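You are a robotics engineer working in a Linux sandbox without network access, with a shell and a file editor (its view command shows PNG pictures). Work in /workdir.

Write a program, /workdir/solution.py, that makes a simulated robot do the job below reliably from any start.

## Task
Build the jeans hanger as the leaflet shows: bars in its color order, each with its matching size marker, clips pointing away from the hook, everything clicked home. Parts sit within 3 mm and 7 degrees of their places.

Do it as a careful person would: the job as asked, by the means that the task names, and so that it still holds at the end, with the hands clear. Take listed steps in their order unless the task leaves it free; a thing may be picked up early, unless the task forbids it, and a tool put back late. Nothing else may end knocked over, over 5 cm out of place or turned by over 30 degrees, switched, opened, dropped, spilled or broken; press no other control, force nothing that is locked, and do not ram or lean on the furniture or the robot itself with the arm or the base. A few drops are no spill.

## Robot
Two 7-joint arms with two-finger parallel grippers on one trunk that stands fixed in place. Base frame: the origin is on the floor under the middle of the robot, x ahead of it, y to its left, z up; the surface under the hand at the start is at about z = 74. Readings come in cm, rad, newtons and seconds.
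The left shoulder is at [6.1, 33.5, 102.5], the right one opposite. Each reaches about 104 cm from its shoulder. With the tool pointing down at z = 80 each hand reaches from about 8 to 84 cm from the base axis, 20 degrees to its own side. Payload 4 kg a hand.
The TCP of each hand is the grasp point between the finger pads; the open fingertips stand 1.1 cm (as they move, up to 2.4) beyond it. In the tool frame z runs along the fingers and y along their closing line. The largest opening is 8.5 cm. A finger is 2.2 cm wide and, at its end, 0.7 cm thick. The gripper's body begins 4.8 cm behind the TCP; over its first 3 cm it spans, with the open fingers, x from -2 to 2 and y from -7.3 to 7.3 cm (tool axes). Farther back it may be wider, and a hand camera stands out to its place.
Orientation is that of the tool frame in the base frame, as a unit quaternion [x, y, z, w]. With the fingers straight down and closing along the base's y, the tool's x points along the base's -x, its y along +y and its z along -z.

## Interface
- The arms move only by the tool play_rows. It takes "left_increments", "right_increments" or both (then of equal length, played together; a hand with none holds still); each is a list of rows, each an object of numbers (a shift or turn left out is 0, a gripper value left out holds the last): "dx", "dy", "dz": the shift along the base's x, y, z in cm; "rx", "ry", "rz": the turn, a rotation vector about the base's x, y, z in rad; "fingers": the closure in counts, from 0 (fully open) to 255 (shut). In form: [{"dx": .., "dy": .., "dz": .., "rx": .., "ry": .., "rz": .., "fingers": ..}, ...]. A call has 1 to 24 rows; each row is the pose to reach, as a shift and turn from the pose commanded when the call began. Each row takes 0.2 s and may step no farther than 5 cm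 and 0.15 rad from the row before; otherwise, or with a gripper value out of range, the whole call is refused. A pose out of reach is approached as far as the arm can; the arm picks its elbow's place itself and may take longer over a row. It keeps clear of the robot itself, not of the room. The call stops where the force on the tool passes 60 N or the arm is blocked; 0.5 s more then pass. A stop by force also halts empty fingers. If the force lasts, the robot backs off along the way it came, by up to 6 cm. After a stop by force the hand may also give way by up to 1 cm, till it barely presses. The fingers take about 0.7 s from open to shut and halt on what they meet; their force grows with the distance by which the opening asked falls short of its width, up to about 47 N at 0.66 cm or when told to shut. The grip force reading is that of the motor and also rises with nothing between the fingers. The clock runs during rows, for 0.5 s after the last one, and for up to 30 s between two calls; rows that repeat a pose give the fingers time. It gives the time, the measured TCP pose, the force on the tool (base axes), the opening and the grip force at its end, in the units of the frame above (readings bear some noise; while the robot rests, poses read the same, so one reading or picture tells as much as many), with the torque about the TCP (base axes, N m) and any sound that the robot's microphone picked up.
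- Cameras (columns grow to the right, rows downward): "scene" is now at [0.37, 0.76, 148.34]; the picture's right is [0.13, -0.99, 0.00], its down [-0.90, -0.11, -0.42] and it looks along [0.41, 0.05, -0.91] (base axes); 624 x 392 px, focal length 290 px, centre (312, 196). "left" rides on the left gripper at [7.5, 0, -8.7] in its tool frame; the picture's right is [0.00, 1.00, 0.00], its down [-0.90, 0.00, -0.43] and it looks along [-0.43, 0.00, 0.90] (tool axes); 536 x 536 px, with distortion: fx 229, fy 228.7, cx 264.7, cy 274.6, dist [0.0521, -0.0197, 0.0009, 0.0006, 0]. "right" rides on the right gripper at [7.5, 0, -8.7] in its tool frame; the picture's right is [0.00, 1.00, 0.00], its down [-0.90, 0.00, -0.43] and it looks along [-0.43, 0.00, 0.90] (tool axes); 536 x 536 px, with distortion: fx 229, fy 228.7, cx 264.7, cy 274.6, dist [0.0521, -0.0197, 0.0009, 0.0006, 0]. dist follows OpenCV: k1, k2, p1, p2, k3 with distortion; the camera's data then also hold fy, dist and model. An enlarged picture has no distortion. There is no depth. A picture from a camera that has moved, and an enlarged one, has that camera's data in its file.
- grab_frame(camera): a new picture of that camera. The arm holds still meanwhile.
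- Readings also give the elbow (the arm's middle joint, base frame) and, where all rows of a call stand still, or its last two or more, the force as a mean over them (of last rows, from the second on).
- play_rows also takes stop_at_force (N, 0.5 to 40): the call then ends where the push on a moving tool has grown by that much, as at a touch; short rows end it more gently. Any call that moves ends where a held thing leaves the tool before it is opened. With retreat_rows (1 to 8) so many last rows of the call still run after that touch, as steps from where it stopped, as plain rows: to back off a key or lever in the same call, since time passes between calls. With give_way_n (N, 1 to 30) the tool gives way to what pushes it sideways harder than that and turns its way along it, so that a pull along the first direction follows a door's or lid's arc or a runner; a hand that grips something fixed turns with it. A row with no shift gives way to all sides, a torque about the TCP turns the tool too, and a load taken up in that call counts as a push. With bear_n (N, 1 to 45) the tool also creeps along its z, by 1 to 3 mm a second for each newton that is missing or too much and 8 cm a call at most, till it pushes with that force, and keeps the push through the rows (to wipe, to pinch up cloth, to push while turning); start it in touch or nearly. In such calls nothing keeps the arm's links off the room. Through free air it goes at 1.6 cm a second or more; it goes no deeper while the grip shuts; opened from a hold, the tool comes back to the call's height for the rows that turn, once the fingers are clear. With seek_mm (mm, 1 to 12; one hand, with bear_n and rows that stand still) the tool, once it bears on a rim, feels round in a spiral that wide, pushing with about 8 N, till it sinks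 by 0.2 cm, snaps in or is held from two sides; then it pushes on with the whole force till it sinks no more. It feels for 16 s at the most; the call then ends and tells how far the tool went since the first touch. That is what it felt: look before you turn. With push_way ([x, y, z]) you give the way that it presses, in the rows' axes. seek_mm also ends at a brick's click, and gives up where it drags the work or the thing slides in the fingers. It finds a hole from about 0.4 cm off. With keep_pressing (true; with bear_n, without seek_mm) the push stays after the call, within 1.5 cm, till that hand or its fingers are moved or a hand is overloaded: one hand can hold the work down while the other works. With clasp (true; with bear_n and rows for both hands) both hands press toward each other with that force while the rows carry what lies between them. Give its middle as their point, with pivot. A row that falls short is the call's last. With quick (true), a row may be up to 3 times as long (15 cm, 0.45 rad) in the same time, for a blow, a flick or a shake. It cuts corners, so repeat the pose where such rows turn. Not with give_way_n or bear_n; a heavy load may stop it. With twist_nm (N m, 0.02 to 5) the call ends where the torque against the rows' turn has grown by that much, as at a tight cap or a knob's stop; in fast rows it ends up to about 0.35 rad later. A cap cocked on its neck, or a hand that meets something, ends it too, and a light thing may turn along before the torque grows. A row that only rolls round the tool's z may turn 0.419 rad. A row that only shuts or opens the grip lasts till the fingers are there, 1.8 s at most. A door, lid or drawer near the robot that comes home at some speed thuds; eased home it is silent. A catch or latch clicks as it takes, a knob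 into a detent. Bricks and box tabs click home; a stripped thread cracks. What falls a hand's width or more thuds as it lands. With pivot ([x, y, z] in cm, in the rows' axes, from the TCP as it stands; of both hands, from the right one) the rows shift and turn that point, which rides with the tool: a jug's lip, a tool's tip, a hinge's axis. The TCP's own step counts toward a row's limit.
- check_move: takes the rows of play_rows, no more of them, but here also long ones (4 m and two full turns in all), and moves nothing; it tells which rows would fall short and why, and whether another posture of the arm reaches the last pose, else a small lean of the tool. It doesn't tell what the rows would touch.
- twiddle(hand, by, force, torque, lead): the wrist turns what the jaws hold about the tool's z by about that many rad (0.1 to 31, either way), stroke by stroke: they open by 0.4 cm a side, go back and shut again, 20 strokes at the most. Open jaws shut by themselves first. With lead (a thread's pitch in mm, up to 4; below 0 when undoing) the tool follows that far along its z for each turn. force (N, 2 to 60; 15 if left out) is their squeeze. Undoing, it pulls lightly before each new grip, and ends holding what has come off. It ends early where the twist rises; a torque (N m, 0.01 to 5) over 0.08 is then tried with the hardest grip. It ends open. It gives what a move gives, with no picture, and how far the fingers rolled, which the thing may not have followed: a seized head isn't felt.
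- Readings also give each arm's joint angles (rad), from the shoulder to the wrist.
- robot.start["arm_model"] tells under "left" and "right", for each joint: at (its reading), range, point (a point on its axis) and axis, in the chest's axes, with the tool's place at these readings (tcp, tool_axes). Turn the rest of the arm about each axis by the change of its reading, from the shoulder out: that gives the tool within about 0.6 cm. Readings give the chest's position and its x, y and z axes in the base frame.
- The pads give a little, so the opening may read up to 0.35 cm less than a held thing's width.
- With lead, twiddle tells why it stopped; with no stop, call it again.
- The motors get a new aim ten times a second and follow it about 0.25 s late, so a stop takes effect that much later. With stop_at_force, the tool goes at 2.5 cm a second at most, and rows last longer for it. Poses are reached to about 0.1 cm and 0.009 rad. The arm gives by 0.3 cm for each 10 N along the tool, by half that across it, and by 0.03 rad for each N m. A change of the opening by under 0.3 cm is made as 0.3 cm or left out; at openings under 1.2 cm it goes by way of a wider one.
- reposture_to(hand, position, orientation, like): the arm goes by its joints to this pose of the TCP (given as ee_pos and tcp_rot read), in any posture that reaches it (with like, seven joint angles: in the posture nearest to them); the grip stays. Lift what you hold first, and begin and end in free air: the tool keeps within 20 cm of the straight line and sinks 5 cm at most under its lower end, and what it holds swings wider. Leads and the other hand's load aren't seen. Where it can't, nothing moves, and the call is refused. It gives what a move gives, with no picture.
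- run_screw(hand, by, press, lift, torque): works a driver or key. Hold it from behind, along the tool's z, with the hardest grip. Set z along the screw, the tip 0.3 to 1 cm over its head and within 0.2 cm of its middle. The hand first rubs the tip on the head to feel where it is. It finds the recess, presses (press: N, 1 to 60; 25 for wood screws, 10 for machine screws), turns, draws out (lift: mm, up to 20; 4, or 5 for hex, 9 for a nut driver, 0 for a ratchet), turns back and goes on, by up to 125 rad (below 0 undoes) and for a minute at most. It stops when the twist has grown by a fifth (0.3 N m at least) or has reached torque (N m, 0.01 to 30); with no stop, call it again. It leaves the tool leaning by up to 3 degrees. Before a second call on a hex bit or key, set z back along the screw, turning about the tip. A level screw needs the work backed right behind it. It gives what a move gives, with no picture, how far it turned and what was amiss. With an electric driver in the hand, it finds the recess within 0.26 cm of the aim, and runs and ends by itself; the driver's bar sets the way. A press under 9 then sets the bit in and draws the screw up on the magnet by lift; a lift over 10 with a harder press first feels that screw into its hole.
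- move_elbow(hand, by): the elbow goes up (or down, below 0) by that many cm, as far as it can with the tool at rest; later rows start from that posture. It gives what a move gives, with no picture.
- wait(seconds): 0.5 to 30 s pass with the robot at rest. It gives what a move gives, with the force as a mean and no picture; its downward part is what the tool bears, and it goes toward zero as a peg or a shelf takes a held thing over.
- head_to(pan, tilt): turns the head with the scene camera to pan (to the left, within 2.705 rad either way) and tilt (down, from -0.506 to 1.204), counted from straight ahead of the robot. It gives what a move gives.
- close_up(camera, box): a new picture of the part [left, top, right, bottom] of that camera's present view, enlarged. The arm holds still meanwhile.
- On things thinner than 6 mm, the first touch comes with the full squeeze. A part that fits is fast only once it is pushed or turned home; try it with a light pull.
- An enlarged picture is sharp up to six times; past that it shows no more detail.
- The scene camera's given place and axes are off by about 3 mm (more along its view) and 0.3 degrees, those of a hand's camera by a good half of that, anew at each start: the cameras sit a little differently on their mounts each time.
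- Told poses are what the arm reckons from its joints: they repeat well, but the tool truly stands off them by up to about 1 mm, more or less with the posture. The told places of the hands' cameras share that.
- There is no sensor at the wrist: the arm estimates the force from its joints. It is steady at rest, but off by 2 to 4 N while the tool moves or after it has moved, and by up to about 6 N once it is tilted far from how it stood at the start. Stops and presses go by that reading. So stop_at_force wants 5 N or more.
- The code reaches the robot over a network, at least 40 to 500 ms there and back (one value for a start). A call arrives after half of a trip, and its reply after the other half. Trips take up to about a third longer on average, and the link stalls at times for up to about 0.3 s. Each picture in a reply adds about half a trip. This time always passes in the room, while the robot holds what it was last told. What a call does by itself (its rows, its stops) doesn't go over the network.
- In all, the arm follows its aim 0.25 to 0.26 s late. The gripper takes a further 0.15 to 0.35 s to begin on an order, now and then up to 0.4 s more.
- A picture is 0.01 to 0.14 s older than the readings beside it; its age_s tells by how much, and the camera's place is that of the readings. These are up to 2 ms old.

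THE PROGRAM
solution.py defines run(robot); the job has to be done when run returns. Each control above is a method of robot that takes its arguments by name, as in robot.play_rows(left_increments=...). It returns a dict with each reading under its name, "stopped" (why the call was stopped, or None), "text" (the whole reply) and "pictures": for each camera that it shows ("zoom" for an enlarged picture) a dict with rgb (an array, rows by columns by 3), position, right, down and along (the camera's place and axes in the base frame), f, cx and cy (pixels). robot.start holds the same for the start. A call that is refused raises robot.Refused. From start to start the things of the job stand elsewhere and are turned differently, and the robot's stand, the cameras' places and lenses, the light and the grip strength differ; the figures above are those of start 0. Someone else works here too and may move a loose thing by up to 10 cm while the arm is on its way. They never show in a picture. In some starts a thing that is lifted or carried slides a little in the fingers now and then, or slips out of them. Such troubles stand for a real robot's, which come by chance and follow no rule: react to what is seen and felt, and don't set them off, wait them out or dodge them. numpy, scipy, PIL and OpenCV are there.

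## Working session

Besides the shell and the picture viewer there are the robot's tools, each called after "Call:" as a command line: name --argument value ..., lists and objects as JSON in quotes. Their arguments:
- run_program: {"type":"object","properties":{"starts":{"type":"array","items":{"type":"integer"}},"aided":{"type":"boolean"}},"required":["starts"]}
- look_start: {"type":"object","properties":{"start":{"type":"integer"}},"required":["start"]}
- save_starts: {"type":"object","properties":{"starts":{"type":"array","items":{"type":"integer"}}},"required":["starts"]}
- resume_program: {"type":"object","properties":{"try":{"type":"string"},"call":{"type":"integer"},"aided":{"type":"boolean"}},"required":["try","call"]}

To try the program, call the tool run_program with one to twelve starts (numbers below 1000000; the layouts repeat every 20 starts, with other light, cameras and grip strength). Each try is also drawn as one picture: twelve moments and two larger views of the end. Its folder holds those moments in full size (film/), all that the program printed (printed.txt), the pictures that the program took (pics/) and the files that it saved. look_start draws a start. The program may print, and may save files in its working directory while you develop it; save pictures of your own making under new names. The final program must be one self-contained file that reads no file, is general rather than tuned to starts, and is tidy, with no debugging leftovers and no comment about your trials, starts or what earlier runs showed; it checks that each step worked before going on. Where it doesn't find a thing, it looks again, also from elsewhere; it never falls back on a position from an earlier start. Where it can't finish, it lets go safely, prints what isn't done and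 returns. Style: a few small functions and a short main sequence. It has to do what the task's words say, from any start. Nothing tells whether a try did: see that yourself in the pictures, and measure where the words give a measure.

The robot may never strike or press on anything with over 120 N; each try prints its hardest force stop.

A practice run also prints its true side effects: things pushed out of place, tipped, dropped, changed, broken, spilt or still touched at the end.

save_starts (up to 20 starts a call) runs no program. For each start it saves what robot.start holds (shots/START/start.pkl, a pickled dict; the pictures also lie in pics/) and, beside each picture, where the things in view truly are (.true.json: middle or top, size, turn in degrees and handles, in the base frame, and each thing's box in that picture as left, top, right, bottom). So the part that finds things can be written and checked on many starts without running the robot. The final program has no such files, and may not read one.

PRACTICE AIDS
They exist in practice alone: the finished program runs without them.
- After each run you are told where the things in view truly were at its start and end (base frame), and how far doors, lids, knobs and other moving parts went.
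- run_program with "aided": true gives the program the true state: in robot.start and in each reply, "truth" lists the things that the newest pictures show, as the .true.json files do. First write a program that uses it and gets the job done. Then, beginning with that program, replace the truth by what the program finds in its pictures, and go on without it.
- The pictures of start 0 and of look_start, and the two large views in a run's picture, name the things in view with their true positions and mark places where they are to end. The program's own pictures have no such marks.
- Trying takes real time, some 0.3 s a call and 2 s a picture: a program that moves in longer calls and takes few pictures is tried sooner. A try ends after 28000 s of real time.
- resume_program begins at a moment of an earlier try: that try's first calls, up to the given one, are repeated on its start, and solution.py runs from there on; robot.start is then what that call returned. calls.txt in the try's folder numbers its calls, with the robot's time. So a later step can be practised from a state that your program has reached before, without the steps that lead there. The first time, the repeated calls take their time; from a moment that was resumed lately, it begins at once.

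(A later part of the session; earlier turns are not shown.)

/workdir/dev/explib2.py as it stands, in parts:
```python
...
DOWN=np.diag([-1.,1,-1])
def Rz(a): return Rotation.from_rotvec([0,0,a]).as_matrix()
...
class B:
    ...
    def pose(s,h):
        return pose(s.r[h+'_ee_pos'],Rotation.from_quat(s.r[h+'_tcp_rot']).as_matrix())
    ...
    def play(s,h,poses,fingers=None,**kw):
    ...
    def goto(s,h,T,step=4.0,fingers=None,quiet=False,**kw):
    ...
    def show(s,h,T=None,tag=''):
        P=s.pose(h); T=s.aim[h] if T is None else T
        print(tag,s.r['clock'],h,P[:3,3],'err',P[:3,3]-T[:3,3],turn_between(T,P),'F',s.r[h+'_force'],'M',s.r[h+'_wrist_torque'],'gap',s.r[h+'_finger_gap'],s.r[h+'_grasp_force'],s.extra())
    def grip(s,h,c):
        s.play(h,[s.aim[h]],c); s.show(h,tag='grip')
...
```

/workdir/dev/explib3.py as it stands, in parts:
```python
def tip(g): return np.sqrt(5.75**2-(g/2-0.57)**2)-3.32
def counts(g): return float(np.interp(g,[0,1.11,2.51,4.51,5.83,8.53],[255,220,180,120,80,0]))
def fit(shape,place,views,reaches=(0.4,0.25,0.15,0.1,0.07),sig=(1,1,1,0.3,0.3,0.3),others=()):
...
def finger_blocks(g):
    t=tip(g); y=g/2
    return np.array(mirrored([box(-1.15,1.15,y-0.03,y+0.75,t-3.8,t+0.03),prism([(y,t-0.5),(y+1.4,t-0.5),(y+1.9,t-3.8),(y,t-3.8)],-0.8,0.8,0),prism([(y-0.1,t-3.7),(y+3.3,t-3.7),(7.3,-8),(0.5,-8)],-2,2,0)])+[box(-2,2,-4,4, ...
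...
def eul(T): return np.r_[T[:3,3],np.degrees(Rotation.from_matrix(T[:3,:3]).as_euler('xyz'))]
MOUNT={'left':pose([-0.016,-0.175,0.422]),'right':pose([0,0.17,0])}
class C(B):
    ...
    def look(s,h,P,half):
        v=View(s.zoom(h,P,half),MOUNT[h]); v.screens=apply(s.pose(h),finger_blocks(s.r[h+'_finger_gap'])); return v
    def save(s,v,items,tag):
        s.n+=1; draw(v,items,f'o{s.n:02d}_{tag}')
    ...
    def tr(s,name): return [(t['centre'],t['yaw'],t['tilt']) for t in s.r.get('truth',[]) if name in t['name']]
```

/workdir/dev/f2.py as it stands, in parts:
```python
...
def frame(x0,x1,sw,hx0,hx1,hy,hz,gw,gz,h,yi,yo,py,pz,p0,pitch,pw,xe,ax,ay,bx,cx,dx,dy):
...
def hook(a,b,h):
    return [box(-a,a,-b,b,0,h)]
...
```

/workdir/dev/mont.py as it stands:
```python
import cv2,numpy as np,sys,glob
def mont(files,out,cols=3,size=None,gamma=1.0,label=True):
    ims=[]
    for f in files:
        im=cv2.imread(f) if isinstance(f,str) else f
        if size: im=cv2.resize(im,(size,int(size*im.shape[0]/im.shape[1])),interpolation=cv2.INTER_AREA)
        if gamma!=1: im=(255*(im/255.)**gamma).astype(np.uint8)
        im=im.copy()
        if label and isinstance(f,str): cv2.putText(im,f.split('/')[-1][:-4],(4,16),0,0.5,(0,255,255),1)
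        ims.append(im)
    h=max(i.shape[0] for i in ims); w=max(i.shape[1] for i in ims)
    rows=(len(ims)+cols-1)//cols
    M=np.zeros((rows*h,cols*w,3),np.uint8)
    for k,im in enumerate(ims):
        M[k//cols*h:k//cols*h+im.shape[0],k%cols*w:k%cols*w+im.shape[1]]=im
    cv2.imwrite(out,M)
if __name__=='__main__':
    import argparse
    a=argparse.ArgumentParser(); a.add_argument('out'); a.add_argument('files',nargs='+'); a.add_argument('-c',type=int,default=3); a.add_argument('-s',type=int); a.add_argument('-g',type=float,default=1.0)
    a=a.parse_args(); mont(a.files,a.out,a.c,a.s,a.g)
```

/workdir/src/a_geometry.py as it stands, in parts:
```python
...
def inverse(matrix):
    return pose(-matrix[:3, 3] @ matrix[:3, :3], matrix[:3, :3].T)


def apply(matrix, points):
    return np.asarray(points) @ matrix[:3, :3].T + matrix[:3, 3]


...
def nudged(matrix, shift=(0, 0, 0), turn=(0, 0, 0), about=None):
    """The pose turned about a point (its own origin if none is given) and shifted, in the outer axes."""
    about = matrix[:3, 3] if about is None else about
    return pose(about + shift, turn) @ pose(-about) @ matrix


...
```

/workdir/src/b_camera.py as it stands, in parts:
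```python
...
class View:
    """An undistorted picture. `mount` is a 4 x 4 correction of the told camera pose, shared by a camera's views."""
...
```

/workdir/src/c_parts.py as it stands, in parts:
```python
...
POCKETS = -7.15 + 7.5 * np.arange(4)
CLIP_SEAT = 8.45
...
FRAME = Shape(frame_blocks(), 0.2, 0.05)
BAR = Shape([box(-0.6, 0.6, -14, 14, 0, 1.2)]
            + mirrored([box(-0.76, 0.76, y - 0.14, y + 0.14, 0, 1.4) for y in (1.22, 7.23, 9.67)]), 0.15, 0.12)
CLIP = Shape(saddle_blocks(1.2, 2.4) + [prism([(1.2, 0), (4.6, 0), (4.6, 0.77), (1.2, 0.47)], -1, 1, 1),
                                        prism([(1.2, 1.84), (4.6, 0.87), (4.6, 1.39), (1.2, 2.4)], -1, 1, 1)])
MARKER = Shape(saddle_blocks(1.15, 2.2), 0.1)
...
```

```bash
cd /workdir; cut -c1-250 runs/008_start0/printed.txt | sed -e 's/  */ /g'; python3 dev/mont.py /tmp/a.png runs/008_start0/o*.png -c 4 -s 450
```

```text
 1.6 right [ 34.94 -40.08 104.96] err [-0.06 -0.08 -0.04] [ 0.002 -0.004 0.002] F [1.5, 0.8, 1.8] M [-0.13, 0.2, 0.01] gap 8.53 0.0 []
 4.8 left [34.49 21.98 86.48] err [-0.05 -0.02 0.004] [ 0.001 -0.001 0.003] F [0.8, -1.2, 0.1] M [0.17, 0.1, -0.1] gap 4.05 0.1 []
 6.0 left [34.52 21.95 81.46] err [-0.02 -0.05 -0.016] [ 0.004 -0.001 -0. ] F [1.2, -1.1, 1.5] M [0.03, 0.16, -0.21] gap 4.05 0.0 []
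hook [ 34.515 22.128 74.575 0.138 0.147 -89.696] 1.0
 7.4 left [34.47 22.15 78.41] err [-0.045 0.022 -0.02 ] [ 0.004 -0.001 -0.005] F [1.0, -0.2, 0.7] M [0.02, 0.21, -0.08] gap 4.05 0.1 []
grip 8.9 left [34.47 22.15 78.45] err [-0.045 0.022 0.02 ] [ 0.001 -0.004 0.003] F [0.2, -1.3, 1.3] M [0.18, 0.03, -0.06] gap 2.19 46.5 []
 10.0 left [34.56 22.08 82.46] err [ 0.045 -0.048 0.03 ] [0. 0. 0.003] F [-0.1, 0.0, 0.3] M [-0.1, 0.13, -0.14] gap 2.19 46.7 []
 11.6 left [45.07 19.7 81.87] err [ 0.01 0.06 -0.006] [-0. 0.003 -0.003] F [0.0, 0.2, -0.6] M [-0.12, 0.04, -0.14] gap 2.19 46.6 []
held [ 44.936 19.638 77.971 0.081 -0.743 -89.417] 0.9465648854961832 G [ -0.01 0.141 3.899 179.747 0.742 -0.746] frame [ 45.063 4.429 74.614 0.002 0.012 -89.979] 0.9739130434782609
 13.0 left [45.17 19.67 80.42] err [-0.028 -0.018 0.004] [ 0.001 -0.001 0.004] F [-0.4, 0.8, 1.7] M [-0.17, -0.08, -0.11] gap 2.19 47.2 []
settled 7 [ 0.018 -0.052 -0.034] [ 0. 0. -0.003]
 step 21.7 left [45.18 19.66 80.34] err [-0.019 0.003 0.057] [0.001 0.001 0. ] F [0.4, 0.7, 0.5] M [-0.17, 0.08, -0.07] gap 2.19 47.1 []
 step 22.6 left [45.19 19.64 80.19] err [-0.009 -0.017 0.027] [0.001 0.001 0. ] F [-0.3, 0.7, 0.2] M [-0.15, 0.03, -0.04] gap 2.19 46.5 []
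 step 23.6 left [45.23 19.64 80.09] err [ 0.031 -0.017 0.047] [0.001 0.001 0. ] F [-0.2, -0.8, 1.7] M [0.07, 0.06, -0.03] gap 2.19 46.9 []
 step 24.6 left [45.23 19.64 79.96] err [ 0.031 -0.017 0.037] [ 0.001 -0.001 0. ] F [1.0, 0.0, 1.1] M [0.0, 0.14, -0.05] gap 2.19 46.5 []
 step 25.5 left [45.24 19.65 79.96] err [ 0.041 -0.007 0.157] [ 0.001 -0.001 0.001] F [0.1, 0.4, 3.9] M [-0.01, 0.03, -0.05] gap 2.19 46.8 []
 step 26.5 left [45.23 19.65 79.95] err [ 0.031 -0.007 0.267] [-0.001 -0.003 0. ] F [-1.1, 0.9, 8.4] M [-0.03, 0.03, -0.04] gap 2.19 46.8 []
 step 27.5 left [45.23 19.65 79.95] err [ 0.031 -0.007 0.387] [-0.001 -0.003 0. ] F [-1.9, 1.1, 10.8] M [-0.01, 0.03, -0.03] gap 2.19 47.3 []
 step 28.4 left [45.23 19.65 79.95] err [ 0.031 -0.007 0.507] [-0.001 -0.003 0. ] F [-2.5, 1.4, 13.0] M [-0.02, 0.02, -0.03] gap 2.19 47.2 []
 step 29.4 left [45.23 19.65 79.95] err [ 0.031 -0.007 0.627] [ 0.001 -0.004 -0. ] F [-3.0, 1.6, 15.2] M [-0.02, 0.03, -0.03] gap 2.19 46.9 []
 step 30.4 left [45.23 19.65 79.94] err [ 0.031 -0.007 0.737] [ 0.001 -0.004 -0. ] F [-3.6, 1.9, 17.4] M [-0.02, 0.03, -0.02] gap 2.19 46.4 []
 step 31.3 left [45.23 19.64 79.94] err [ 0.031 -0.017 0.857] [ 0.001 -0.007 -0. ] F [-4.2, 2.2, 19.5] M [-0.03, 0.02, -0.02] gap 2.19 46.8 []
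 step 32.3 left [45.22 19.64 79.92] err [ 0.021 -0.017 0.957] [ 0.001 -0.007 0.003] F [-5.4, 2.4, 23.5] M [0.01, 0.03, 0.02] gap 2.19 47.2 []
 step 33.3 left [45.19 19.64 79.91] err [-0.009 -0.017 1.067] [ 0.001 -0.007 0.003] F [-5.9, 2.7, 25.7] M [0.01, 0.05, 0.04] gap 2.19 46.9 []
 step 34.3 left [45.19 19.64 79.9 ] err [-0.009 -0.017 1.177] [ 0.001 -0.007 0.003] F [-6.3, 2.8, 27.7] M [0.03, 0.06, 0.04] gap 2.19 46.7 []
 step 35.2 left [45.2 19.64 79.9 ] err [ 0.001 -0.017 1.297] [ 0.001 -0.007 0.003] F [-6.8, 3.2, 30.3] M [0.03, 0.12, 0.01] gap 2.19 46.5 []
 step 36.2 left [45.21 19.64 79.9 ] err [ 0.011 -0.017 1.417] [ 0.001 -0.007 0.003] F [-7.3, 3.3, 32.6] M [0.05, 0.13, 0.01] gap 2.19 46.5 []
 step 37.2 left [45.21 19.63 79.9 ] err [0. 0. 0.] [0. 0. 0.] F [-7.5, 3.4, 34.6] M [0.07, 0.18, 0.04] gap 2.19 46.8 []
 step 38.1 left [45.22 19.63 79.89] err [0.01 0. 0.11] [0. 0. 0.] F [-8.2, 3.7, 36.8] M [0.05, 0.19, 0.03] gap 2.19 46.6 []
 step 39.1 left [45.23 19.63 79.85] err [0.02 0. 0.19] [-0.001 0.001 0. ] F [-8.4, 3.9, 38.3] M [0.08, 0.24, 0.0] gap 2.19 46.8 []
 step 40.1 left [45.18 19.6 78.68] err [-0.03 -0.03 -0.86] [-0.006 0.011 -0.003] F [-3.0, 1.9, 14.7] M [-0.24, 0.32, 0.0] gap 2.19 46.7 ['heard: snap']
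 step 41.0 left [45.18 19.6 78.68] err [-0.03 -0.03 -0.74] [-0.006 0.009 -0.003] F [-3.2, 1.6, 18.0] M [-0.26, 0.33, 0.05] gap 2.19 46.5 []
 step 42.0 left [45.19 19.6 78.67] err [-0.02 -0.03 -0.63] [-0.006 0.009 -0.003] F [-3.6, 1.7, 20.1] M [-0.23, 0.34, 0.05] gap 2.19 46.9 []
[([45.1, 23.6, 76.2], -91.0, 0)] [([45.1, 4.2, 75.4], -90.0, 0)]
hook in frame [-14.083 -0.234 1.534 -6.025 -7.53 4.463] 0.6159420289855072
grip 45.1 left [45.23 19.64 78.65] err [ 0.04 0.04 -0.02] [ 0. -0. 0.001] F [0.9, 0.1, -0.1] M [-0.13, 0.29, 0.03] gap 3.97 0.1 []
 46.3 left [45.23 19.71 83.84] err [ 0. 0.07 -0.81] [-0. -0.003 -0.001] F [0.9, -0.6, 0.2] M [0.01, 0.14, -0.14] gap 3.97 0.1 []
[([45.0, 23.6, 76.2], -91.0, 0)] [([45.1, 4.3, 75.4], -90.0, 0)]
 49.5 left [45.07 39.6 84.35] err [ 0.04 0.02 -0.9 ] [-0.002 0.006 -0. ] F [0.3, -2.7, -0.2] M [0.41, 0.04, -0.07] gap 3.16 0.1 []
 50.6 left [45.06 39.65 79.32] err [ 0.03 0.07 -0.93] [-0. 0.008 -0.002] F [0.2, -0.7, 1.4] M [0.02, 0.16, -0.01] gap 3.16 0.0 []
bar [ 45.046 39.529 74.676 -0.012 -0.001 -89.935] 0.9193548387096774
 52.0 left [44.93 39.59 76.93] err [-0.116 0.061 -0.376] [-0. 0.002 -0.005] F [-2.7, 0.1, 14.7] M [-0.01, 0.09, -0.14] gap 3.21 0.1 []
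grip 53.8 left [45.07 39.62 77.01] err [ 0.024 0.091 -0.296] [-0. 0.004 -0.001] F [-3.1, 0.9, 15.3] M [0.06, 0.16, -0.14] gap 1.49 46.7 []
 55.0 left [45.08 39.61 81.44] err [ 0.034 0.081 -0.866] [-0. 0.006 -0.001] F [1.3, 0.6, -1.1] M [-0.18, 0.32, -0.18] gap 1.49 46.6 []
 57.1 left [45.07 11.59 81.28] err [ 0.01 0.05 -0.97] [0.004 0.006 0.002] F [0.9, 1.1, -1.0] M [-0.29, 0.25, -0.07] gap 1.49 46.9 []
 58.1 left [45.06 11.61 78.95] err [ 0. 0.07 -0.9 ] [-0. 0.004 -0. ] F [-0.3, -0.1, 1.1] M [0.02, 0.03, -0.04] gap 1.49 46.9 []
held [ 45.067 11.65 76.57 -0.52 0.205 -90.017] 0.8457627118644068 G [ 0.032 -0.029 2.38 179.795 -0.291 90.016] frame [ 45.072 4.297 74.653 0.004 0.041 -90.043] 0.8076152304609219
 60.4 left [45.03 11.44 78.04] err [-0.018 0.027 -0.898] [0.003 0.011 0. ] F [2.3, 0.4, 0.8] M [-0.13, 0.39, 0.03] gap 1.49 46.6 []
settled 7 [-0.032 -0.047 0.018] [-0.005 0.001 -0. ]
 step 69.0 left [44.98 11.41 78.83] err [-0.037 0.053 -0.902] [0.007 0.009 0.003] F [-0.2, 0.0, -0.6] M [0.02, 0.08, -0.07] gap 1.49 47.1 []
 step 70.0 left [44.98 11.4 78.68] err [-0.037 0.043 -0.932] [0.007 0.009 0.003] F [0.7, 1.0, 3.0] M [-0.17, 0.2, -0.06] gap 1.49 47.1 []
 step 71.0 left [45.01 11.41 78.56] err [-0.007 0.053 -0.932] [0.007 0.009 0.003] F [0.7, 0.5, 1.6] M [-0.11, 0.28, -0.06] gap 1.49 46.1 []
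 step 72.0 left [45.05 11.41 78.47] err [ 0.033 0.053 -0.902] [-0.001 0.007 0.003] F [1.1, 1.0, 0.0] M [-0.23, 0.25, -0.09] gap 1.49 47.0 []
 step 72.9 left [45.06 11.4 78.35] err [ 0.043 0.043 -0.902] [-0.001 0.007 0.003] F [1.4, 0.5, 0.7] M [-0.19, 0.16, -0.03] gap 1.49 46.4 []
 step 73.9 left [45.03 11.4 78.23] err [ 0.013 0.043 -0.902] [-0.003 0.007 0.003] F [0.6, -0.5, -0.3] M [-0.11, 0.19, 0.0] gap 1.49 46.7 []
 step 74.8 left [45.02 11.4 78.09] err [ 0.003 0.043 -0.922] [-0.003 0.007 0.003] F [0.3, -1.3, 0.9] M [0.03, 0.18, 0.0] gap 1.49 46.7 []
 step 75.8 left [44.99 11.39 77.99] err [-0.027 0.033 -0.902] [-0.003 0.005 0.003] F [0.3, 1.2, 2.1] M [-0.25, 0.17, 0.03] gap 1.49 46.7 []
 step 76.8 left [45. 11.38 77.96] err [-0.017 0.023 -0.812] [-0.003 0.009 0.003] F [0.2, 1.1, 4.0] M [-0.23, 0.24, 0.01] gap 1.49 46.5 []
 step 77.8 left [45.01 11.38 77.96] err [-0.007 0.023 -0.692] [-0.001 0.009 0.003] F [-0.3, 1.4, 7.1] M [-0.21, 0.25, 0.02] gap 1.49 46.8 []
 step 78.8 left [45.02 11.38 77.95] err [ 0.003 0.023 -0.582] [-0.001 0.009 0.003] F [-0.8, 1.8, 9.4] M [-0.2, 0.33, -0.01] gap 1.49 47.3 []
 step 79.7 left [45.06 11.39 77.93] err [ 0.043 0.033 -0.482] [-0.003 0.009 0.003] F [-1.3, 2.1, 11.4] M [-0.18, 0.32, 0.0] gap 1.49 46.9 []
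 step 80.7 left [45.06 11.39 77.93] err [ 0.043 0.033 -0.362] [-0.003 0.009 0.003] F [-0.6, 2.5, 13.1] M [-0.18, 0.34, -0.02] gap 1.49 46.7 []
 step 81.7 left [45.06 11.39 77.93] err [ 0.043 0.033 -0.242] [-0.003 0.009 0.003] F [-1.1, 2.9, 15.4] M [-0.17, 0.37, -0.03] gap 1.49 47.4 []
 step 82.6 left [45.07 11.39 77.92] err [ 0.053 0.033 -0.132] [-0.003 0.009 0.003] F [-1.8, 3.4, 19.6] M [-0.15, 0.46, -0.01] gap 1.49 46.8 []
 step 83.6 left [45.07 11.39 77.92] err [ 0.053 0.033 -0.012] [-0.003 0.009 0.003] F [-2.4, 3.7, 21.6] M [-0.14, 0.46, -0.03] gap 1.49 46.9 []
 step 84.5 left [45.08 11.38 77.91] err [0.063 0.023 0.098] [-0.003 0.009 0.003] F [-2.9, 4.1, 23.9] M [-0.16, 0.55, -0.04] gap 1.49 47.0 []
 step 85.5 left [45.08 11.38 77.91] err [0.063 0.023 0.218] [-0.003 0.009 0.003] F [-3.5, 4.1, 25.8] M [-0.11, 0.5, -0.04] gap 1.49 47.0 []
 step 86.5 left [45.03 11.41 77.81] err [0.013 0.053 0.238] [-0.001 0.011 0.003] F [-4.7, 3.1, 25.9] M [0.05, 0.36, 0.01] gap 1.49 46.5 ['heard: snap']
 step 87.4 left [45.03 11.41 77.81] err [0.013 0.053 0.358] [-0.001 0.011 0.003] F [-6.0, 3.2, 28.7] M [-0.03, 0.49, 0.03] gap 1.49 46.8 []
 step 88.4 left [45.04 11.4 77.81] err [0.023 0.043 0.478] [-0.001 0.011 0.003] F [-6.9, 3.7, 32.8] M [0.0, 0.48, 0.01] gap 1.49 46.6 []
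 step 89.4 left [45.04 11.4 77.81] err [0.023 0.043 0.598] [-0.001 0.011 0.003] F [-7.3, 4.1, 34.7] M [0.01, 0.48, 0.02] gap 1.49 46.7 []
[([45.1, 11.4, 76.1], -90.0, 0)] [([45.1, 4.2, 75.4], -90.0, 0)]
grip 92.5 left [45.01 11.45 77.81] err [-0.03 0.05 0. ] [0. 0. 0.] F [1.1, 0.4, 2.4] M [-0.19, 0.26, 0.02] gap 2.97 0.0 []
 94.0 left [44.99 11.46 84.38] err [-0.02 0.01 -1.43] [ 0. -0.008 0. ] F [1.8, 0.1, 0.5] M [-0.05, 0.35, -0.1] gap 2.97 0.0 []
[([45.1, 11.4, 76.1], -90.0, 0)] [([45.1, 4.3, 75.4], -90.0, 0)]
```

View /tmp/a.png

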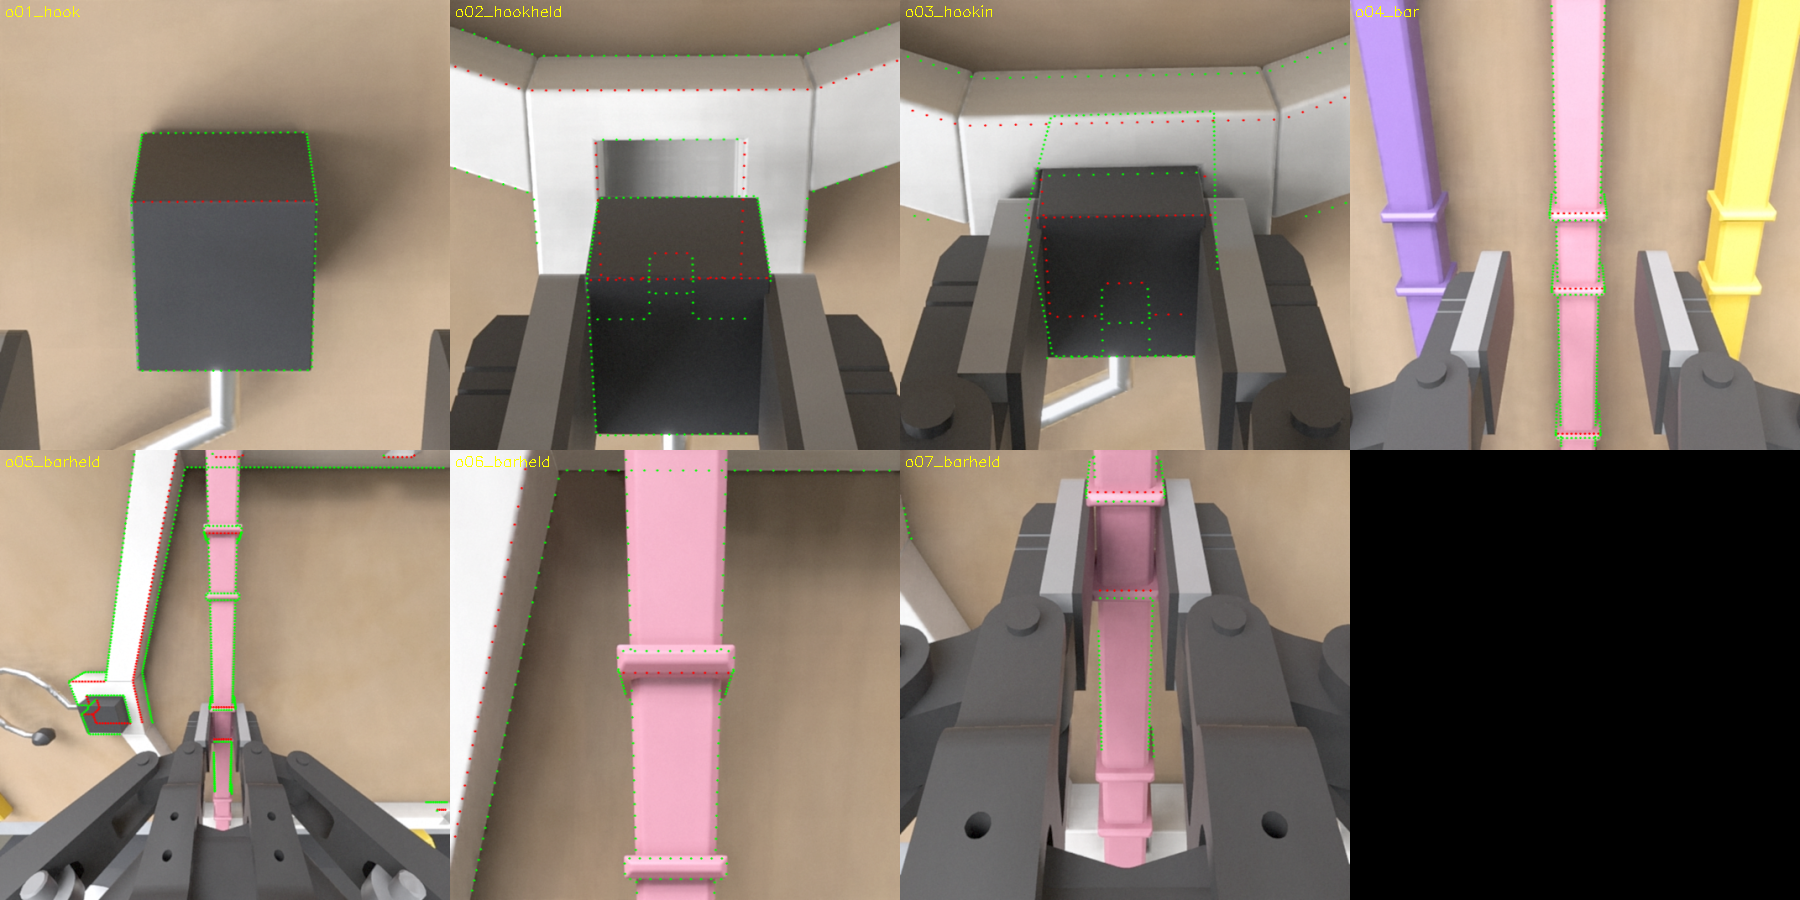

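```bash
cd /workdir; cat > dev/e6.py <<'E'
def seek(b,h,n,mm):
    b.r=b.robot.play_rows(**{h+'_increments':[{}]},bear_n=n,seek_mm=mm); b.aim[h]=b.pose(h); b.show(h,tag='seek')
def touch(b,h,d,f=6):
    a=b.aim[h]; n=int(np.ceil(d/0.2)); b.play(h,[nudged(a,[0,0,-d*(i+1)/n]) for i in range(n)],stop_at_force=f); b.show(h,tag='touch')
def release(b,h,g,up=6):
    b.aim[h]=b.pose(h); b.grip(h,counts(g)); b.goto(h,nudged(b.aim[h],[0,0,up]))
def run(robot):
    b=C(robot); h='left'
    b.goto('right',pose([35,-40,105],DOWN))
    Rf=Rz(-np.pi/2); frame=pose([45.06,4.39,74.62],Rf); hook=pose([34.54,22.0,74.62],Rf)
    G=pose([0,0,2.2-0.75+tip(2.2)],Rz(np.pi)@DOWN)
    b.goto(h,nudged(hook@G,[0,0,8]),fingers=counts(4)); b.goto(h,hook@G); b.grip(h,255); b.goto(h,nudged(hook@G,[0,0,4]))
    seat=frame@pose([-15.25,0,0.5]); b.goto(h,nudged(seat@G,[0,0,3.0])); b.goto(h,nudged(seat@G,[0.2,0.1,1.5]))
    touch(b,h,1.6); seek(b,h,40,3); print(b.tr('hook'),b.tr('frame')); release(b,h,4)
    for k,(y,off) in enumerate([(39.55,[0,0.2,0]),(48.55,[0.2,0,0])]):
        bar=pose([45.05,y,74.62],Rf); G=pose([0,0,0.2+tip(1.2)],Rz(-np.pi/2)@DOWN)
        b.goto(h,nudged(bar@G,[0,0,8]),fingers=counts(3.2)); b.goto(h,bar@G); b.grip(h,255); b.goto(h,nudged(bar@G,[0,0,5]))
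        seat=frame@pose([POCKETS[k],0,0.8]); b.goto(h,nudged(seat@G,[0,0,4.2])); b.goto(h,nudged(seat@G,[0,0,1.8]))
        r=robot.close_up(camera=h,box=[0,0,536,536]); v=View(r['pictures']['zoom'],MOUNT[h]); v.screens=apply(b.pose(h),finger_blocks(1.2))
        held,q=fit(BAR,b.pose(h)@inverse(G),[v]); frame,q2=fit(FRAME,frame,[v],sig=(.3,.3,.05,.002,.002,.01),others=[apply(held,BAR.blocks)])
        print('held',eul(held),q,'G',eul(inverse(held)@b.pose(h)),'frame',eul(frame),q2)
        G2=inverse(held)@b.pose(h); seat=frame@pose([POCKETS[k],0,0.8])
        b.goto(h,nudged(seat@G2,np.add(off,[0,0,1.1]))); touch(b,h,1.3); seek(b,h,40,3); print(b.tr('bar'),b.tr('frame')); release(b,h,3)
    b.goto(h,pose([38,42,95],DOWN)); h='right'
    jobs=[(CLIP,[38.74,-19.51],-83.8,0,-CLIP_SEAT,[0,0,0]),(CLIP,[45.09,-19.5],-98,1,-CLIP_SEAT,[0,0.17,0]),(CLIP,[38.64,-28.7],-98,0,CLIP_SEAT,[0.2,0,0]),(MARKER,[30.33,-17.28],-37.2,0,0,[0,0,0])]
    for shape,xy,yaw,k,y,off in jobs:
        part=pose([*xy,74.62],Rz(np.radians(yaw))); w=5.8 if shape is CLIP else 2.3
        G=pose([1.7 if shape is CLIP else 0,0,0.35+tip(w)],Rz(-np.pi/2)@DOWN)
        b.goto(h,nudged(part@G,[0,0,8]),fingers=counts(w+1.4)); b.goto(h,nudged(part@G,[0,0,3.5]))
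        v=b.look(h,apply(part,[G[0,3],0,1.2]),4); part,q=fit(shape,part,[v]); print('part',eul(part),q)
        part=pose(part[:3,3],Rz(np.radians(eul(part)[5])))
        b.goto(h,part@G); b.grip(h,255); b.goto(h,nudged(part@G,[0,0,6]))
        bar=frame@pose([POCKETS[k],0,0.8]); seat=bar@pose([0,y,-0.4]); b.goto(h,nudged(seat@G,[0,0,5.5])); b.goto(h,nudged(seat@G,[0,0,3.2]))
        v=b.look(h,apply(seat,[G[0,3],0,3]),4.2)
        held,q=fit(shape,b.pose(h)@inverse(G),[v]); br,q2=fit(BAR,bar,[v],sig=(.3,.3,.1,.002,.002,.003),others=[apply(held,shape.blocks)])
        print('held',eul(held),q,'G',eul(inverse(held)@b.pose(h)),'bar',eul(br),q2); b.save(v,[(shape,held),(BAR,br)],'held')
        G2=inverse(held)@b.pose(h); seat=br@pose([0,y,-0.4])
        b.goto(h,nudged(seat@G2,np.add(off,[0,0,2.1]))); print('seat z',(seat@G2)[2,3]); touch(b,h,2.3); seek(b,h,40,3)
        release(b,h,w+0.7,4); v=b.look(h,apply(seat,[G[0,3],0,1]),4.2); held,q=fit(shape,seat,[v],others=[apply(br,BAR.blocks)]); print('in frame',eul(inverse(frame)@held),q); b.save(v,[(shape,held)],'done')
        print(b.tr('clip'),b.tr('marker'),b.tr('frame')); b.goto(h,nudged(b.aim[h],[0,0,4]))
E
cat src/a_geometry.py src/b_camera.py src/c_parts.py dev/explib2.py dev/explib3.py dev/e6.py > solution.py; python3 -c "import solution"
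```

```text
(no output)
```

Call:
run_program --starts '[0]' --aided true

```text
start 0: the program ran to its end; ended at 238 s after 100 calls; force stops 0; side effects: hanger bar0 is still touched; picture: runs/009_start0/film.png
truly, at the start (base frame, cm): hanger frame middle [45.1, 4.4, 75.4], turned -90.0 degrees; hanger hook middle [34.5, 26.1, 75.7], turned -90.0 degrees; pink hanger bar middle [45.1, 39.5, 75.3], turned -90.0 degrees; teal hanger bar middle [45.1, 48.5, 75.3], turned -90.0 degrees; yellow hanger bar middle [45.1, 35.0, 75.3], turned -90.0 degrees; purple hanger bar middle [45.1, 44.0, 75.3], turned -90.0 degrees; hanger clip middle [38.8, -21.4, 75.8], turned -84.0 degrees; hanger clip middle [44.7, -21.4, 75.8], turned -98.0 degrees; hanger clip middle [53.0, -18.0, 75.6], turned -13.0 degrees; hanger clip middle [63.7, -24.9, 75.3], turned 38.0 degrees; hanger clip middle [38.4, -30.4, 75.8], turned -98.0 degrees; hanger clip middle [47.6, -29.7, 75.6], turned 92.0 degrees; hanger clip middle [51.1, -37.6, 75.0], turned 153.0 degrees; hanger clip middle [59.9, -31.7, 75.6], turned 3.0 degrees; pink size marker middle [30.2, -17.4, 75.7], turned -37.0 degrees; teal size marker middle [34.4, -37.6, 75.0], turned -18.0 degrees
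truly, at the end (base frame, cm): hanger frame middle [37.7, 49.1, 92.6], turned 91.0 degrees; hanger hook middle [38.2, 29.8, 92.3], turned 91.0 degrees; pink hanger bar middle [37.8, 42.0, 93.0], turned 91.0 degrees; teal hanger bar middle [45.1, 48.5, 75.3], turned -90.0 degrees; yellow hanger bar middle [45.1, 35.0, 75.3], turned -90.0 degrees; purple hanger bar middle [45.1, 44.0, 75.3], turned -90.0 degrees; hanger clip middle [36.6, 9.9, 75.8], turned -90.0 degrees; hanger clip middle [36.5, 2.1, 75.8], turned -89.0 degrees; hanger clip middle [53.0, -18.0, 75.6], turned -13.0 degrees; hanger clip middle [63.8, -24.9, 75.3], turned 38.0 degrees; hanger clip middle [54.0, 9.0, 75.8], turned -95.0 degrees; hanger clip middle [47.6, -29.7, 75.6], turned 92.0 degrees; hanger clip middle [51.1, -37.6, 75.0], turned 153.0 degrees; hanger clip middle [59.9, -31.7, 75.6], turned 3.0 degrees; pink size marker middle [44.0, 10.6, 75.7], turned -87.0 degrees; teal size marker middle [34.4, -37.6, 75.0], turned -18.0 degrees
-0.1, 1.1] M [-0.07, 0.06, 0.06] gap 3.67 0.1 []
part [ 30.298 -17.516  74.652  -0.309  -0.147 -37.463] 0.9895833333333334
 207.8 right [ 30.17 -18.21  76.97] err [-0.128 -0.694 -0.433] [-0.005 -0.009  0.021] F [-0.7, -1.2, 11.2] M [0.24, 0.1, 0.07] gap 3.73 1.1 []
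grip 209.4 right [ 29.74 -17.87  77.06] err [-0.558 -0.354 -0.343] [ 0.001 -0.002  0.03 ] F [-8.1, 3.8, 16.7] M [0.68, 0.39, 0.25] gap 2.27 46.9 []
 210.6 right [ 30.14 -18.18  82.66] err [-0.158 -0.664 -0.743] [-0.013 -0.011  0.021] F [0.6, -0.7, -0.2] M [0.09, 0.03, -0.04] gap 2.27 46.7 []
 213.2 right [44.98 11.11 82.54] err [-0.12  -0.618 -0.769] [-0.02   0.004  0.021] F [-0.3, -1.5, 1.0] M [0.25, -0.07, 0.1] gap 2.27 47.3 []
 214.3 right [44.88 10.99 80.31] err [-0.22  -0.738 -0.699] [-0.02   0.004  0.023] F [0.4, 0.2, 1.9] M [-0.02, 0.04, 0.13] gap 2.27 47.5 []
held [ 45.718  10.867  77.811  16.823  -0.726 -87.904] 0.67 G [ -0.122  -0.073   2.635 179.365  17.073  89.247] bar [ 45.187  11.698  75.428   0.009   0.028 -89.941] 0.19786096256684493
 216.3 right [44.96 11.11 79.11] err [-0.154 -0.709 -0.652] [-0.01   0.003  0.026] F [-0.2, -0.4, 0.3] M [0.13, -0.1, 0.0] gap 2.27 46.8 []
seat z 77.66240818534341
touch 219.1 right [44.97 11.15 77.56] err [0. 0. 0.] [0. 0. 0.] F [1.3, -1.4, 3.2] M [0.26, 0.0, 0.0] gap 2.27 46.3 ["stopped in row 10 (right hand): the force on the tool changed by as much as was asked; the commanded pose now lies on the row's line, as far along as the tool got"]
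seek 233.7 right [44.1  10.71 77.54] err [0. 0. 0.] [0. 0. 0.] F [3.5, 1.6, 9.1] M [-0.03, -0.2, 0.11] gap 2.27 47.1 ['the right tool went since the first touch: [-0.89, -0.45, -0.03]']
grip 235.5 right [44.07 10.69 77.53] err [-0.03 -0.02 -0.01] [0. 0. 0.] F [1.1, 0.7, 1.0] M [-0.16, 0.02, 0.13] gap 3.0 0.0 []
 236.4 right [43.88 10.44 80.96] err [-0.22 -0.27 -0.58] [-0.008  0.006 -0.001] F [-0.2, -0.9, 0.5] M [0.22, -0.02, -0.04] gap 2.97 0.1 []
in frame [ -7.026   0.459   0.454  -1.13    2.387 -16.041] 0.06698564593301436
[([36.6, 9.9, 75.8], -90.0, 0), ([36.5, 2.1, 75.8], -89.0, 0), ([53.0, -18.0, 75.6], -13.0, 90), ([63.8, -24.9, 75.3], 38.0, 95), ([54.0, 9.0, 75.8], -95.0, 0), ([47.6, -29.7, 75.6], 92.0, 90), ([51.1, -37.6, 75.0], 153.0, 90), ([59.9, -31.7, 75.6], 3.0, 90)] [([44.0, 10.6, 75.7], -87.0, 0), ([34.4, -37.6, 75.0], -18.0, 90)] [([37.7, 49.1, 92.6], 91.0, 3)]
 237.8 right [43.8  10.49 84.9 ] err [-0.3  -0.22 -0.64] [-0.01   0.006 -0.001] F [1.4, 0.5, 1.3] M [-0.03, 0.07, 0.09] gap 2.97 0.1 []
```

```bash
cd /workdir; grep -v -E '^ ?[0-9]' runs/009_start0/printed.txt | cut -c1-520 | sed -e 's/  */ /g'; python3 dev/mont.py /tmp/a.png runs/009_start0/o*.png -c 4 -s 450
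```

```text
grip 7.7 left [34.48 21.98 78.5 ] err [-0.06 -0.02 0.024] [ 0.003 0. -0. ] F [1.4, -0.4, 1.3] M [0.05, 0.21, -0.05] gap 2.19 46.6 []
touch 12.8 left [45.28 19.71 80.09] err [0. 0. 0.] [0. 0. 0.] F [-0.2, -0.6, 0.8] M [-0.04, 0.1, -0.08] gap 2.19 47.3 ["stopped in row 5 (left hand): the force on the tool changed by as much as was asked; the commanded pose now lies on the row's line, as far along as the tool got"]
seek 17.5 left [45.05 19.68 79.12] err [0. 0. 0.] [0. 0. 0.] F [0.3, -0.1, 2.1] M [-0.1, 0.13, -0.06] gap 2.19 46.8 ['the left tool went since the first touch: [-0.22, -0.03, -0.96]', 'stopped in row 1 (left hand): it sank and bears again, or is held from two sides; the commanded pose is now the measured one']
[([44.9, 23.8, 76.3], -90.0, 0)] [([45.0, 4.5, 75.4], -90.0, 0)]
grip 18.9 left [45.18 19.69 79. ] err [ 0.13 0.01 -0.12] [0. 0. 0.] F [-0.4, -0.9, 1.5] M [0.1, -0.05, -0.05] gap 3.97 0.0 []
grip 25.8 left [45.06 39.52 77.16] err [ 0.01 -0.03 -0.09] [ 0.004 0. -0. ] F [0.5, 0.0, 1.0] M [-0.09, 0.07, -0.05] gap 1.32 46.5 []
held [ 45.121 11.565 77.254 0.245 -1.613 -89.982] 0.6835443037974683 G [ 0.105 -0. 2.484 -178.501 0.128 90.093] frame [ 44.992 4.531 74.651 0.003 0.022 -89.798] 0.7913385826771654
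touch 33.2 left [45.08 11.76 78.76] err [0. 0. 0.] [0. 0. 0.] F [1.1, 0.2, 1.6] M [-0.05, 0.2, -0.02] gap 1.19 46.7 ["stopped in row 3 (left hand): the force on the tool changed by as much as was asked; the commanded pose now lies on the row's line, as far along as the tool got"]
seek 36.9 left [45.07 11.83 77.97] err [0. 0. 0.] [0. 0. 0.] F [-0.8, 0.2, 1.1] M [0.08, 0.06, 0.02] gap 1.19 46.3 ['the left tool went since the first touch: [-0.07, 0.08, -0.78]', 'heard: snap', 'stopped in row 1 (left hand): it sank and bears again, or is held from two sides; the commanded pose is now the measured one']
[([45.0, 11.9, 76.1], -89.0, 0), ([45.1, 48.5, 75.3], -90.0, 0), ([45.1, 35.0, 75.3], -90.0, 0), ([45.1, 44.0, 75.3], -90.0, 0)] [([45.1, 4.7, 75.4], -90.0, 0)]
grip 38.5 left [45.11 11.83 77.89] err [ 0.04 0. -0.08] [0. 0. 0.] F [0.8, -0.5, -1.0] M [0.07, 0.16, 0.03] gap 3.08 0.1 []
grip 45.7 left [45.17 48.6 79.13] err [0. 0. 0.] [0. 0. 0.] F [-7.5, -3.0, 41.0] M [-0.27, 0.52, -0.07] gap 1.19 46.2 []
held [ 44.99 4.098 77.506 -0.053 -2.364 -90.296] 0.71875 G [ 0.11 -0.003 2.471 -177.981 0.172 90.076] frame [ 45.109 4.579 74.655 0.003 0.027 -89.934] 0.09034907597535935
touch 54.0 left [45.31 4.05 78.68] err [0. 0. 0.] [0. 0. 0.] F [0.3, 0.4, -1.8] M [-0.19, 0.2, -0.12] gap 1.19 45.4 ["stopped in row 5 (left hand): the force on the tool changed by as much as was asked; the commanded pose now lies on the row's line, as far along as the tool got"]
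seek 71.4 left [45.13 3.59 78.53] err [0. 0. 0.] [0. 0. 0.] F [3.1, 0.7, 4.1] M [-0.2, 0.07, -0.03] gap 1.19 45.0 ['the left tool went since the first touch: [-0.15, -0.43, -0.01]']
[([45.1, 3.6, 76.8], -91.0, 4), ([45.1, 48.5, 75.3], -90.0, 0), ([45.1, 35.0, 75.3], -90.0, 0), ([45.1, 44.0, 75.3], -90.0, 0)] [([44.9, -3.6, 76.4], -92.0, 4)]
grip 73.4 left [45.1 3.62 78.47] err [-0.03 0.03 -0.06] [ 0.002 -0. 0.002] F [2.3, -0.4, -1.5] M [0.05, 0.37, 0.08] gap 3.05 0.1 []
part [ 38.505 -19.751 74.975 -7.426 2.454 -83.192] 0.5594855305466238
grip 90.3 right [ 38.62 -21.45 77.3 ] err [-0.087 -0.011 0.039] [ 0.004 0.002 -0.001] F [0.4, -0.8, 1.9] M [0.09, 0.05, 0.06] gap 5.81 46.6 []
held [ 36.79 11.523 78. 0.713 0.32 -90.203] 0.9825783972125436 G [ 1.549 -0.052 2.589 179.684 0.829 90.317] bar [ 44.582 11.819 75.53 -0.017 0.025 -89.935] 0.05747126436781609
seat z 77.72136940477407
touch 100.9 right [36.03 10.23 77.53] err [-0.052 -0.029 0.009] [0.003 0.003 0.001] F [0.4, -0.5, 2.0] M [0.13, -0.08, 0.05] gap 5.81 46.5 []
seek 118.2 right [36.31 9.95 77.31] err [0. 0. 0.] [0. 0. 0.] F [0.1, 3.2, 6.7] M [-0.05, -0.09, 0.12] gap 5.81 46.8 ['the right tool went since the first touch: [0.27, -0.3, -0.01]']
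grip 120.0 right [36.32 9.93 77.31] err [ 0.01 -0.02 0. ] [0. 0. 0.] F [0.1, 1.8, 1.4] M [-0.26, 0.02, 0.14] gap 6.48 0.0 []
in frame [-7.037 -8.795 0.459 -0.053 3.368 -1.558] 0.4229390681003584
[([36.5, 9.9, 75.8], -90.0, 0), ([44.7, -21.4, 75.8], -98.0, 0), ([53.0, -18.0, 75.6], -13.0, 90), ([63.7, -24.9, 75.3], 38.0, 95), ([38.4, -30.4, 75.8], -98.0, 0), ([47.6, -29.7, 75.6], 92.0, 90), ([51.1, -37.6, 75.0], 153.0, 90), ([59.9, -31.7, 75.6], 3.0, 90)] [([30.3, -17.4, 75.7], -38.0, 0), ([34.4, -37.6, 75.0], -18.0, 90)] [([37.7, 49.1, 92.8], 91.0, 4)]
part [ 44.82 -19.661 75.084 -8.443 4.067 -98.04 ] 0.4919614147909968
grip 131.0 right [ 44.47 -21.66 76.98] err [-0.112 -0.316 -0.391] [-0.009 0.011 0. ] F [-0.5, -0.2, 1.4] M [0.04, -0.2, 0.0] gap 5.81 46.8 []
held [ 36.625 3.796 77.887 0.731 0.85 -89.96 ] 0.9512195121951219 G [ 1.552 -0.067 2.288 179.147 1.187 89.838] bar [ 44.645 4.036 75.51 -0.014 0.027 -89.926] 0.06432748538011696
seat z 77.39910489103013
touch 140.0 right [36.03 2.28 77.04] err [-0.101 -0.362 -0.159] [-0.004 0.011 0.001] F [-1.5, -1.9, 7.5] M [0.28, -0.06, 0.05] gap 5.81 46.5 []
seek 156.9 right [36.29 2.2 77.01] err [0. 0. 0.] [0. 0. 0.] F [-0.8, 4.0, 5.4] M [-0.09, -0.11, 0.09] gap 5.81 46.6 ['the right tool went since the first touch: [0.25, -0.07, -0.03]']
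grip 158.7 right [36.3 2.17 77. ] err [ 0.01 -0.03 -0.01] [0. 0. 0.] F [0.5, 0.9, 0.3] M [-0.22, 0.03, 0.08] gap 6.48 0.0 []
in frame [ 0.778 -8.854 0.15 -3. -0.004 -2.469] 0.45652173913043476
[([36.5, 9.9, 75.8], -90.0, 0), ([36.5, 2.1, 75.8], -89.0, 0), ([53.0, -18.0, 75.6], -13.0, 90), ([63.7, -24.9, 75.3], 38.0, 95), ([38.4, -30.4, 75.8], -98.0, 0), ([47.6, -29.7, 75.6], 92.0, 90), ([51.1, -37.6, 75.0], 153.0, 90), ([59.9, -31.7, 75.6], 3.0, 90)] [([30.3, -17.4, 75.7], -38.0, 0), ([34.4, -37.6, 75.0], -18.0, 90)] [([37.7, 49.1, 92.8], 91.0, 3)]
part [ 38.526 -28.718 74.73 -0.554 0.186 -97.741] 0.9424920127795527
grip 170.7 right [ 38.27 -30.74 76.76] err [-0.027 -0.338 -0.256] [-0.008 0.005 -0.019] F [-0.2, -0.5, 1.5] M [0.16, -0.14, 0.09] gap 5.81 46.4 []
held [ 53.387 11.386 78.411 -9.839 1.775 -89.703] 0.5780141843971631 G [ 1.569 -0.178 1.875 178.071 -9.53 88.874] bar [ 45.043 11.802 75.467 0.005 0.027 -89.929] 0.008928571428571428
seat z 76.94224915449676
touch 181.6 right [53.48 10.01 77. ] err [0. 0. 0.] [0. 0. 0.] F [0.1, -0.7, 3.2] M [-0.02, -0.08, 0.21] gap 5.81 46.3 ["stopped in row 11 (right hand): the force on the tool changed by as much as was asked; the commanded pose now lies on the row's line, as far along as the tool got"]
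seek 197.5 right [53.56 9.16 76.93] err [0. 0. 0.] [0. 0. 0.] F [1.7, 5.5, 8.9] M [0.26, 0.27, -0.01] gap 5.81 46.8 ['the right tool went since the first touch: [0.06, -0.85, -0.07]']
grip 199.3 right [53.56 9.15 76.93] err [ 0. -0.01 0. ] [0. 0. 0.] F [1.1, 1.0, 1.3] M [-0.12, 0.2, 0.08] gap 6.48 0.0 []
in frame [ -7.171 7.911 0.079 -11.107 2.796 4.084] 0.336283185840708
[([36.5, 9.9, 75.8], -90.0, 0), ([36.5, 2.1, 75.8], -89.0, 0), ([53.0, -18.0, 75.6], -13.0, 90), ([63.7, -24.9, 75.3], 38.0, 95), ([54.0, 9.0, 75.8], -95.0, 0), ([47.6, -29.7, 75.6], 92.0, 90), ([51.1, -37.6, 75.0], 153.0, 90), ([59.9, -31.7, 75.6], 3.0, 90)] [([30.3, -17.4, 75.7], -38.0, 0), ([34.4, -37.6, 75.0], -18.0, 90)] [([37.7, 49.1, 92.7], 91.0, 3)]
part [ 30.298 -17.516 74.652 -0.309 -0.147 -37.463] 0.9895833333333334
grip 209.4 right [ 29.74 -17.87 77.06] err [-0.558 -0.354 -0.343] [ 0.001 -0.002 0.03 ] F [-8.1, 3.8, 16.7] M [0.68, 0.39, 0.25] gap 2.27 46.9 []
held [ 45.718 10.867 77.811 16.823 -0.726 -87.904] 0.67 G [ -0.122 -0.073 2.635 179.365 17.073 89.247] bar [ 45.187 11.698 75.428 0.009 0.028 -89.941] 0.19786096256684493
seat z 77.66240818534341
touch 219.1 right [44.97 11.15 77.56] err [0. 0. 0.] [0. 0. 0.] F [1.3, -1.4, 3.2] M [0.26, 0.0, 0.0] gap 2.27 46.3 ["stopped in row 10 (right hand): the force on the tool changed by as much as was asked; the commanded pose now lies on the row's line, as far along as the tool got"]
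seek 233.7 right [44.1 10.71 77.54] err [0. 0. 0.] [0. 0. 0.] F [3.5, 1.6, 9.1] M [-0.03, -0.2, 0.11] gap 2.27 47.1 ['the right tool went since the first touch: [-0.89, -0.45, -0.03]']
grip 235.5 right [44.07 10.69 77.53] err [-0.03 -0.02 -0.01] [0. 0. 0.] F [1.1, 0.7, 1.0] M [-0.16, 0.02, 0.13] gap 3.0 0.0 []
in frame [ -7.026 0.459 0.454 -1.13 2.387 -16.041] 0.06698564593301436
[([36.6, 9.9, 75.8], -90.0, 0), ([36.5, 2.1, 75.8], -89.0, 0), ([53.0, -18.0, 75.6], -13.0, 90), ([63.8, -24.9, 75.3], 38.0, 95), ([54.0, 9.0, 75.8], -95.0, 0), ([47.6, -29.7, 75.6], 92.0, 90), ([51.1, -37.6, 75.0], 153.0, 90), ([59.9, -31.7, 75.6], 3.0, 90)] [([44.0, 10.6, 75.7], -87.0, 0), ([34.4, -37.6, 75.0], -18.0, 90)] [([37.7, 49.1, 92.6], 91.0, 3)]
```

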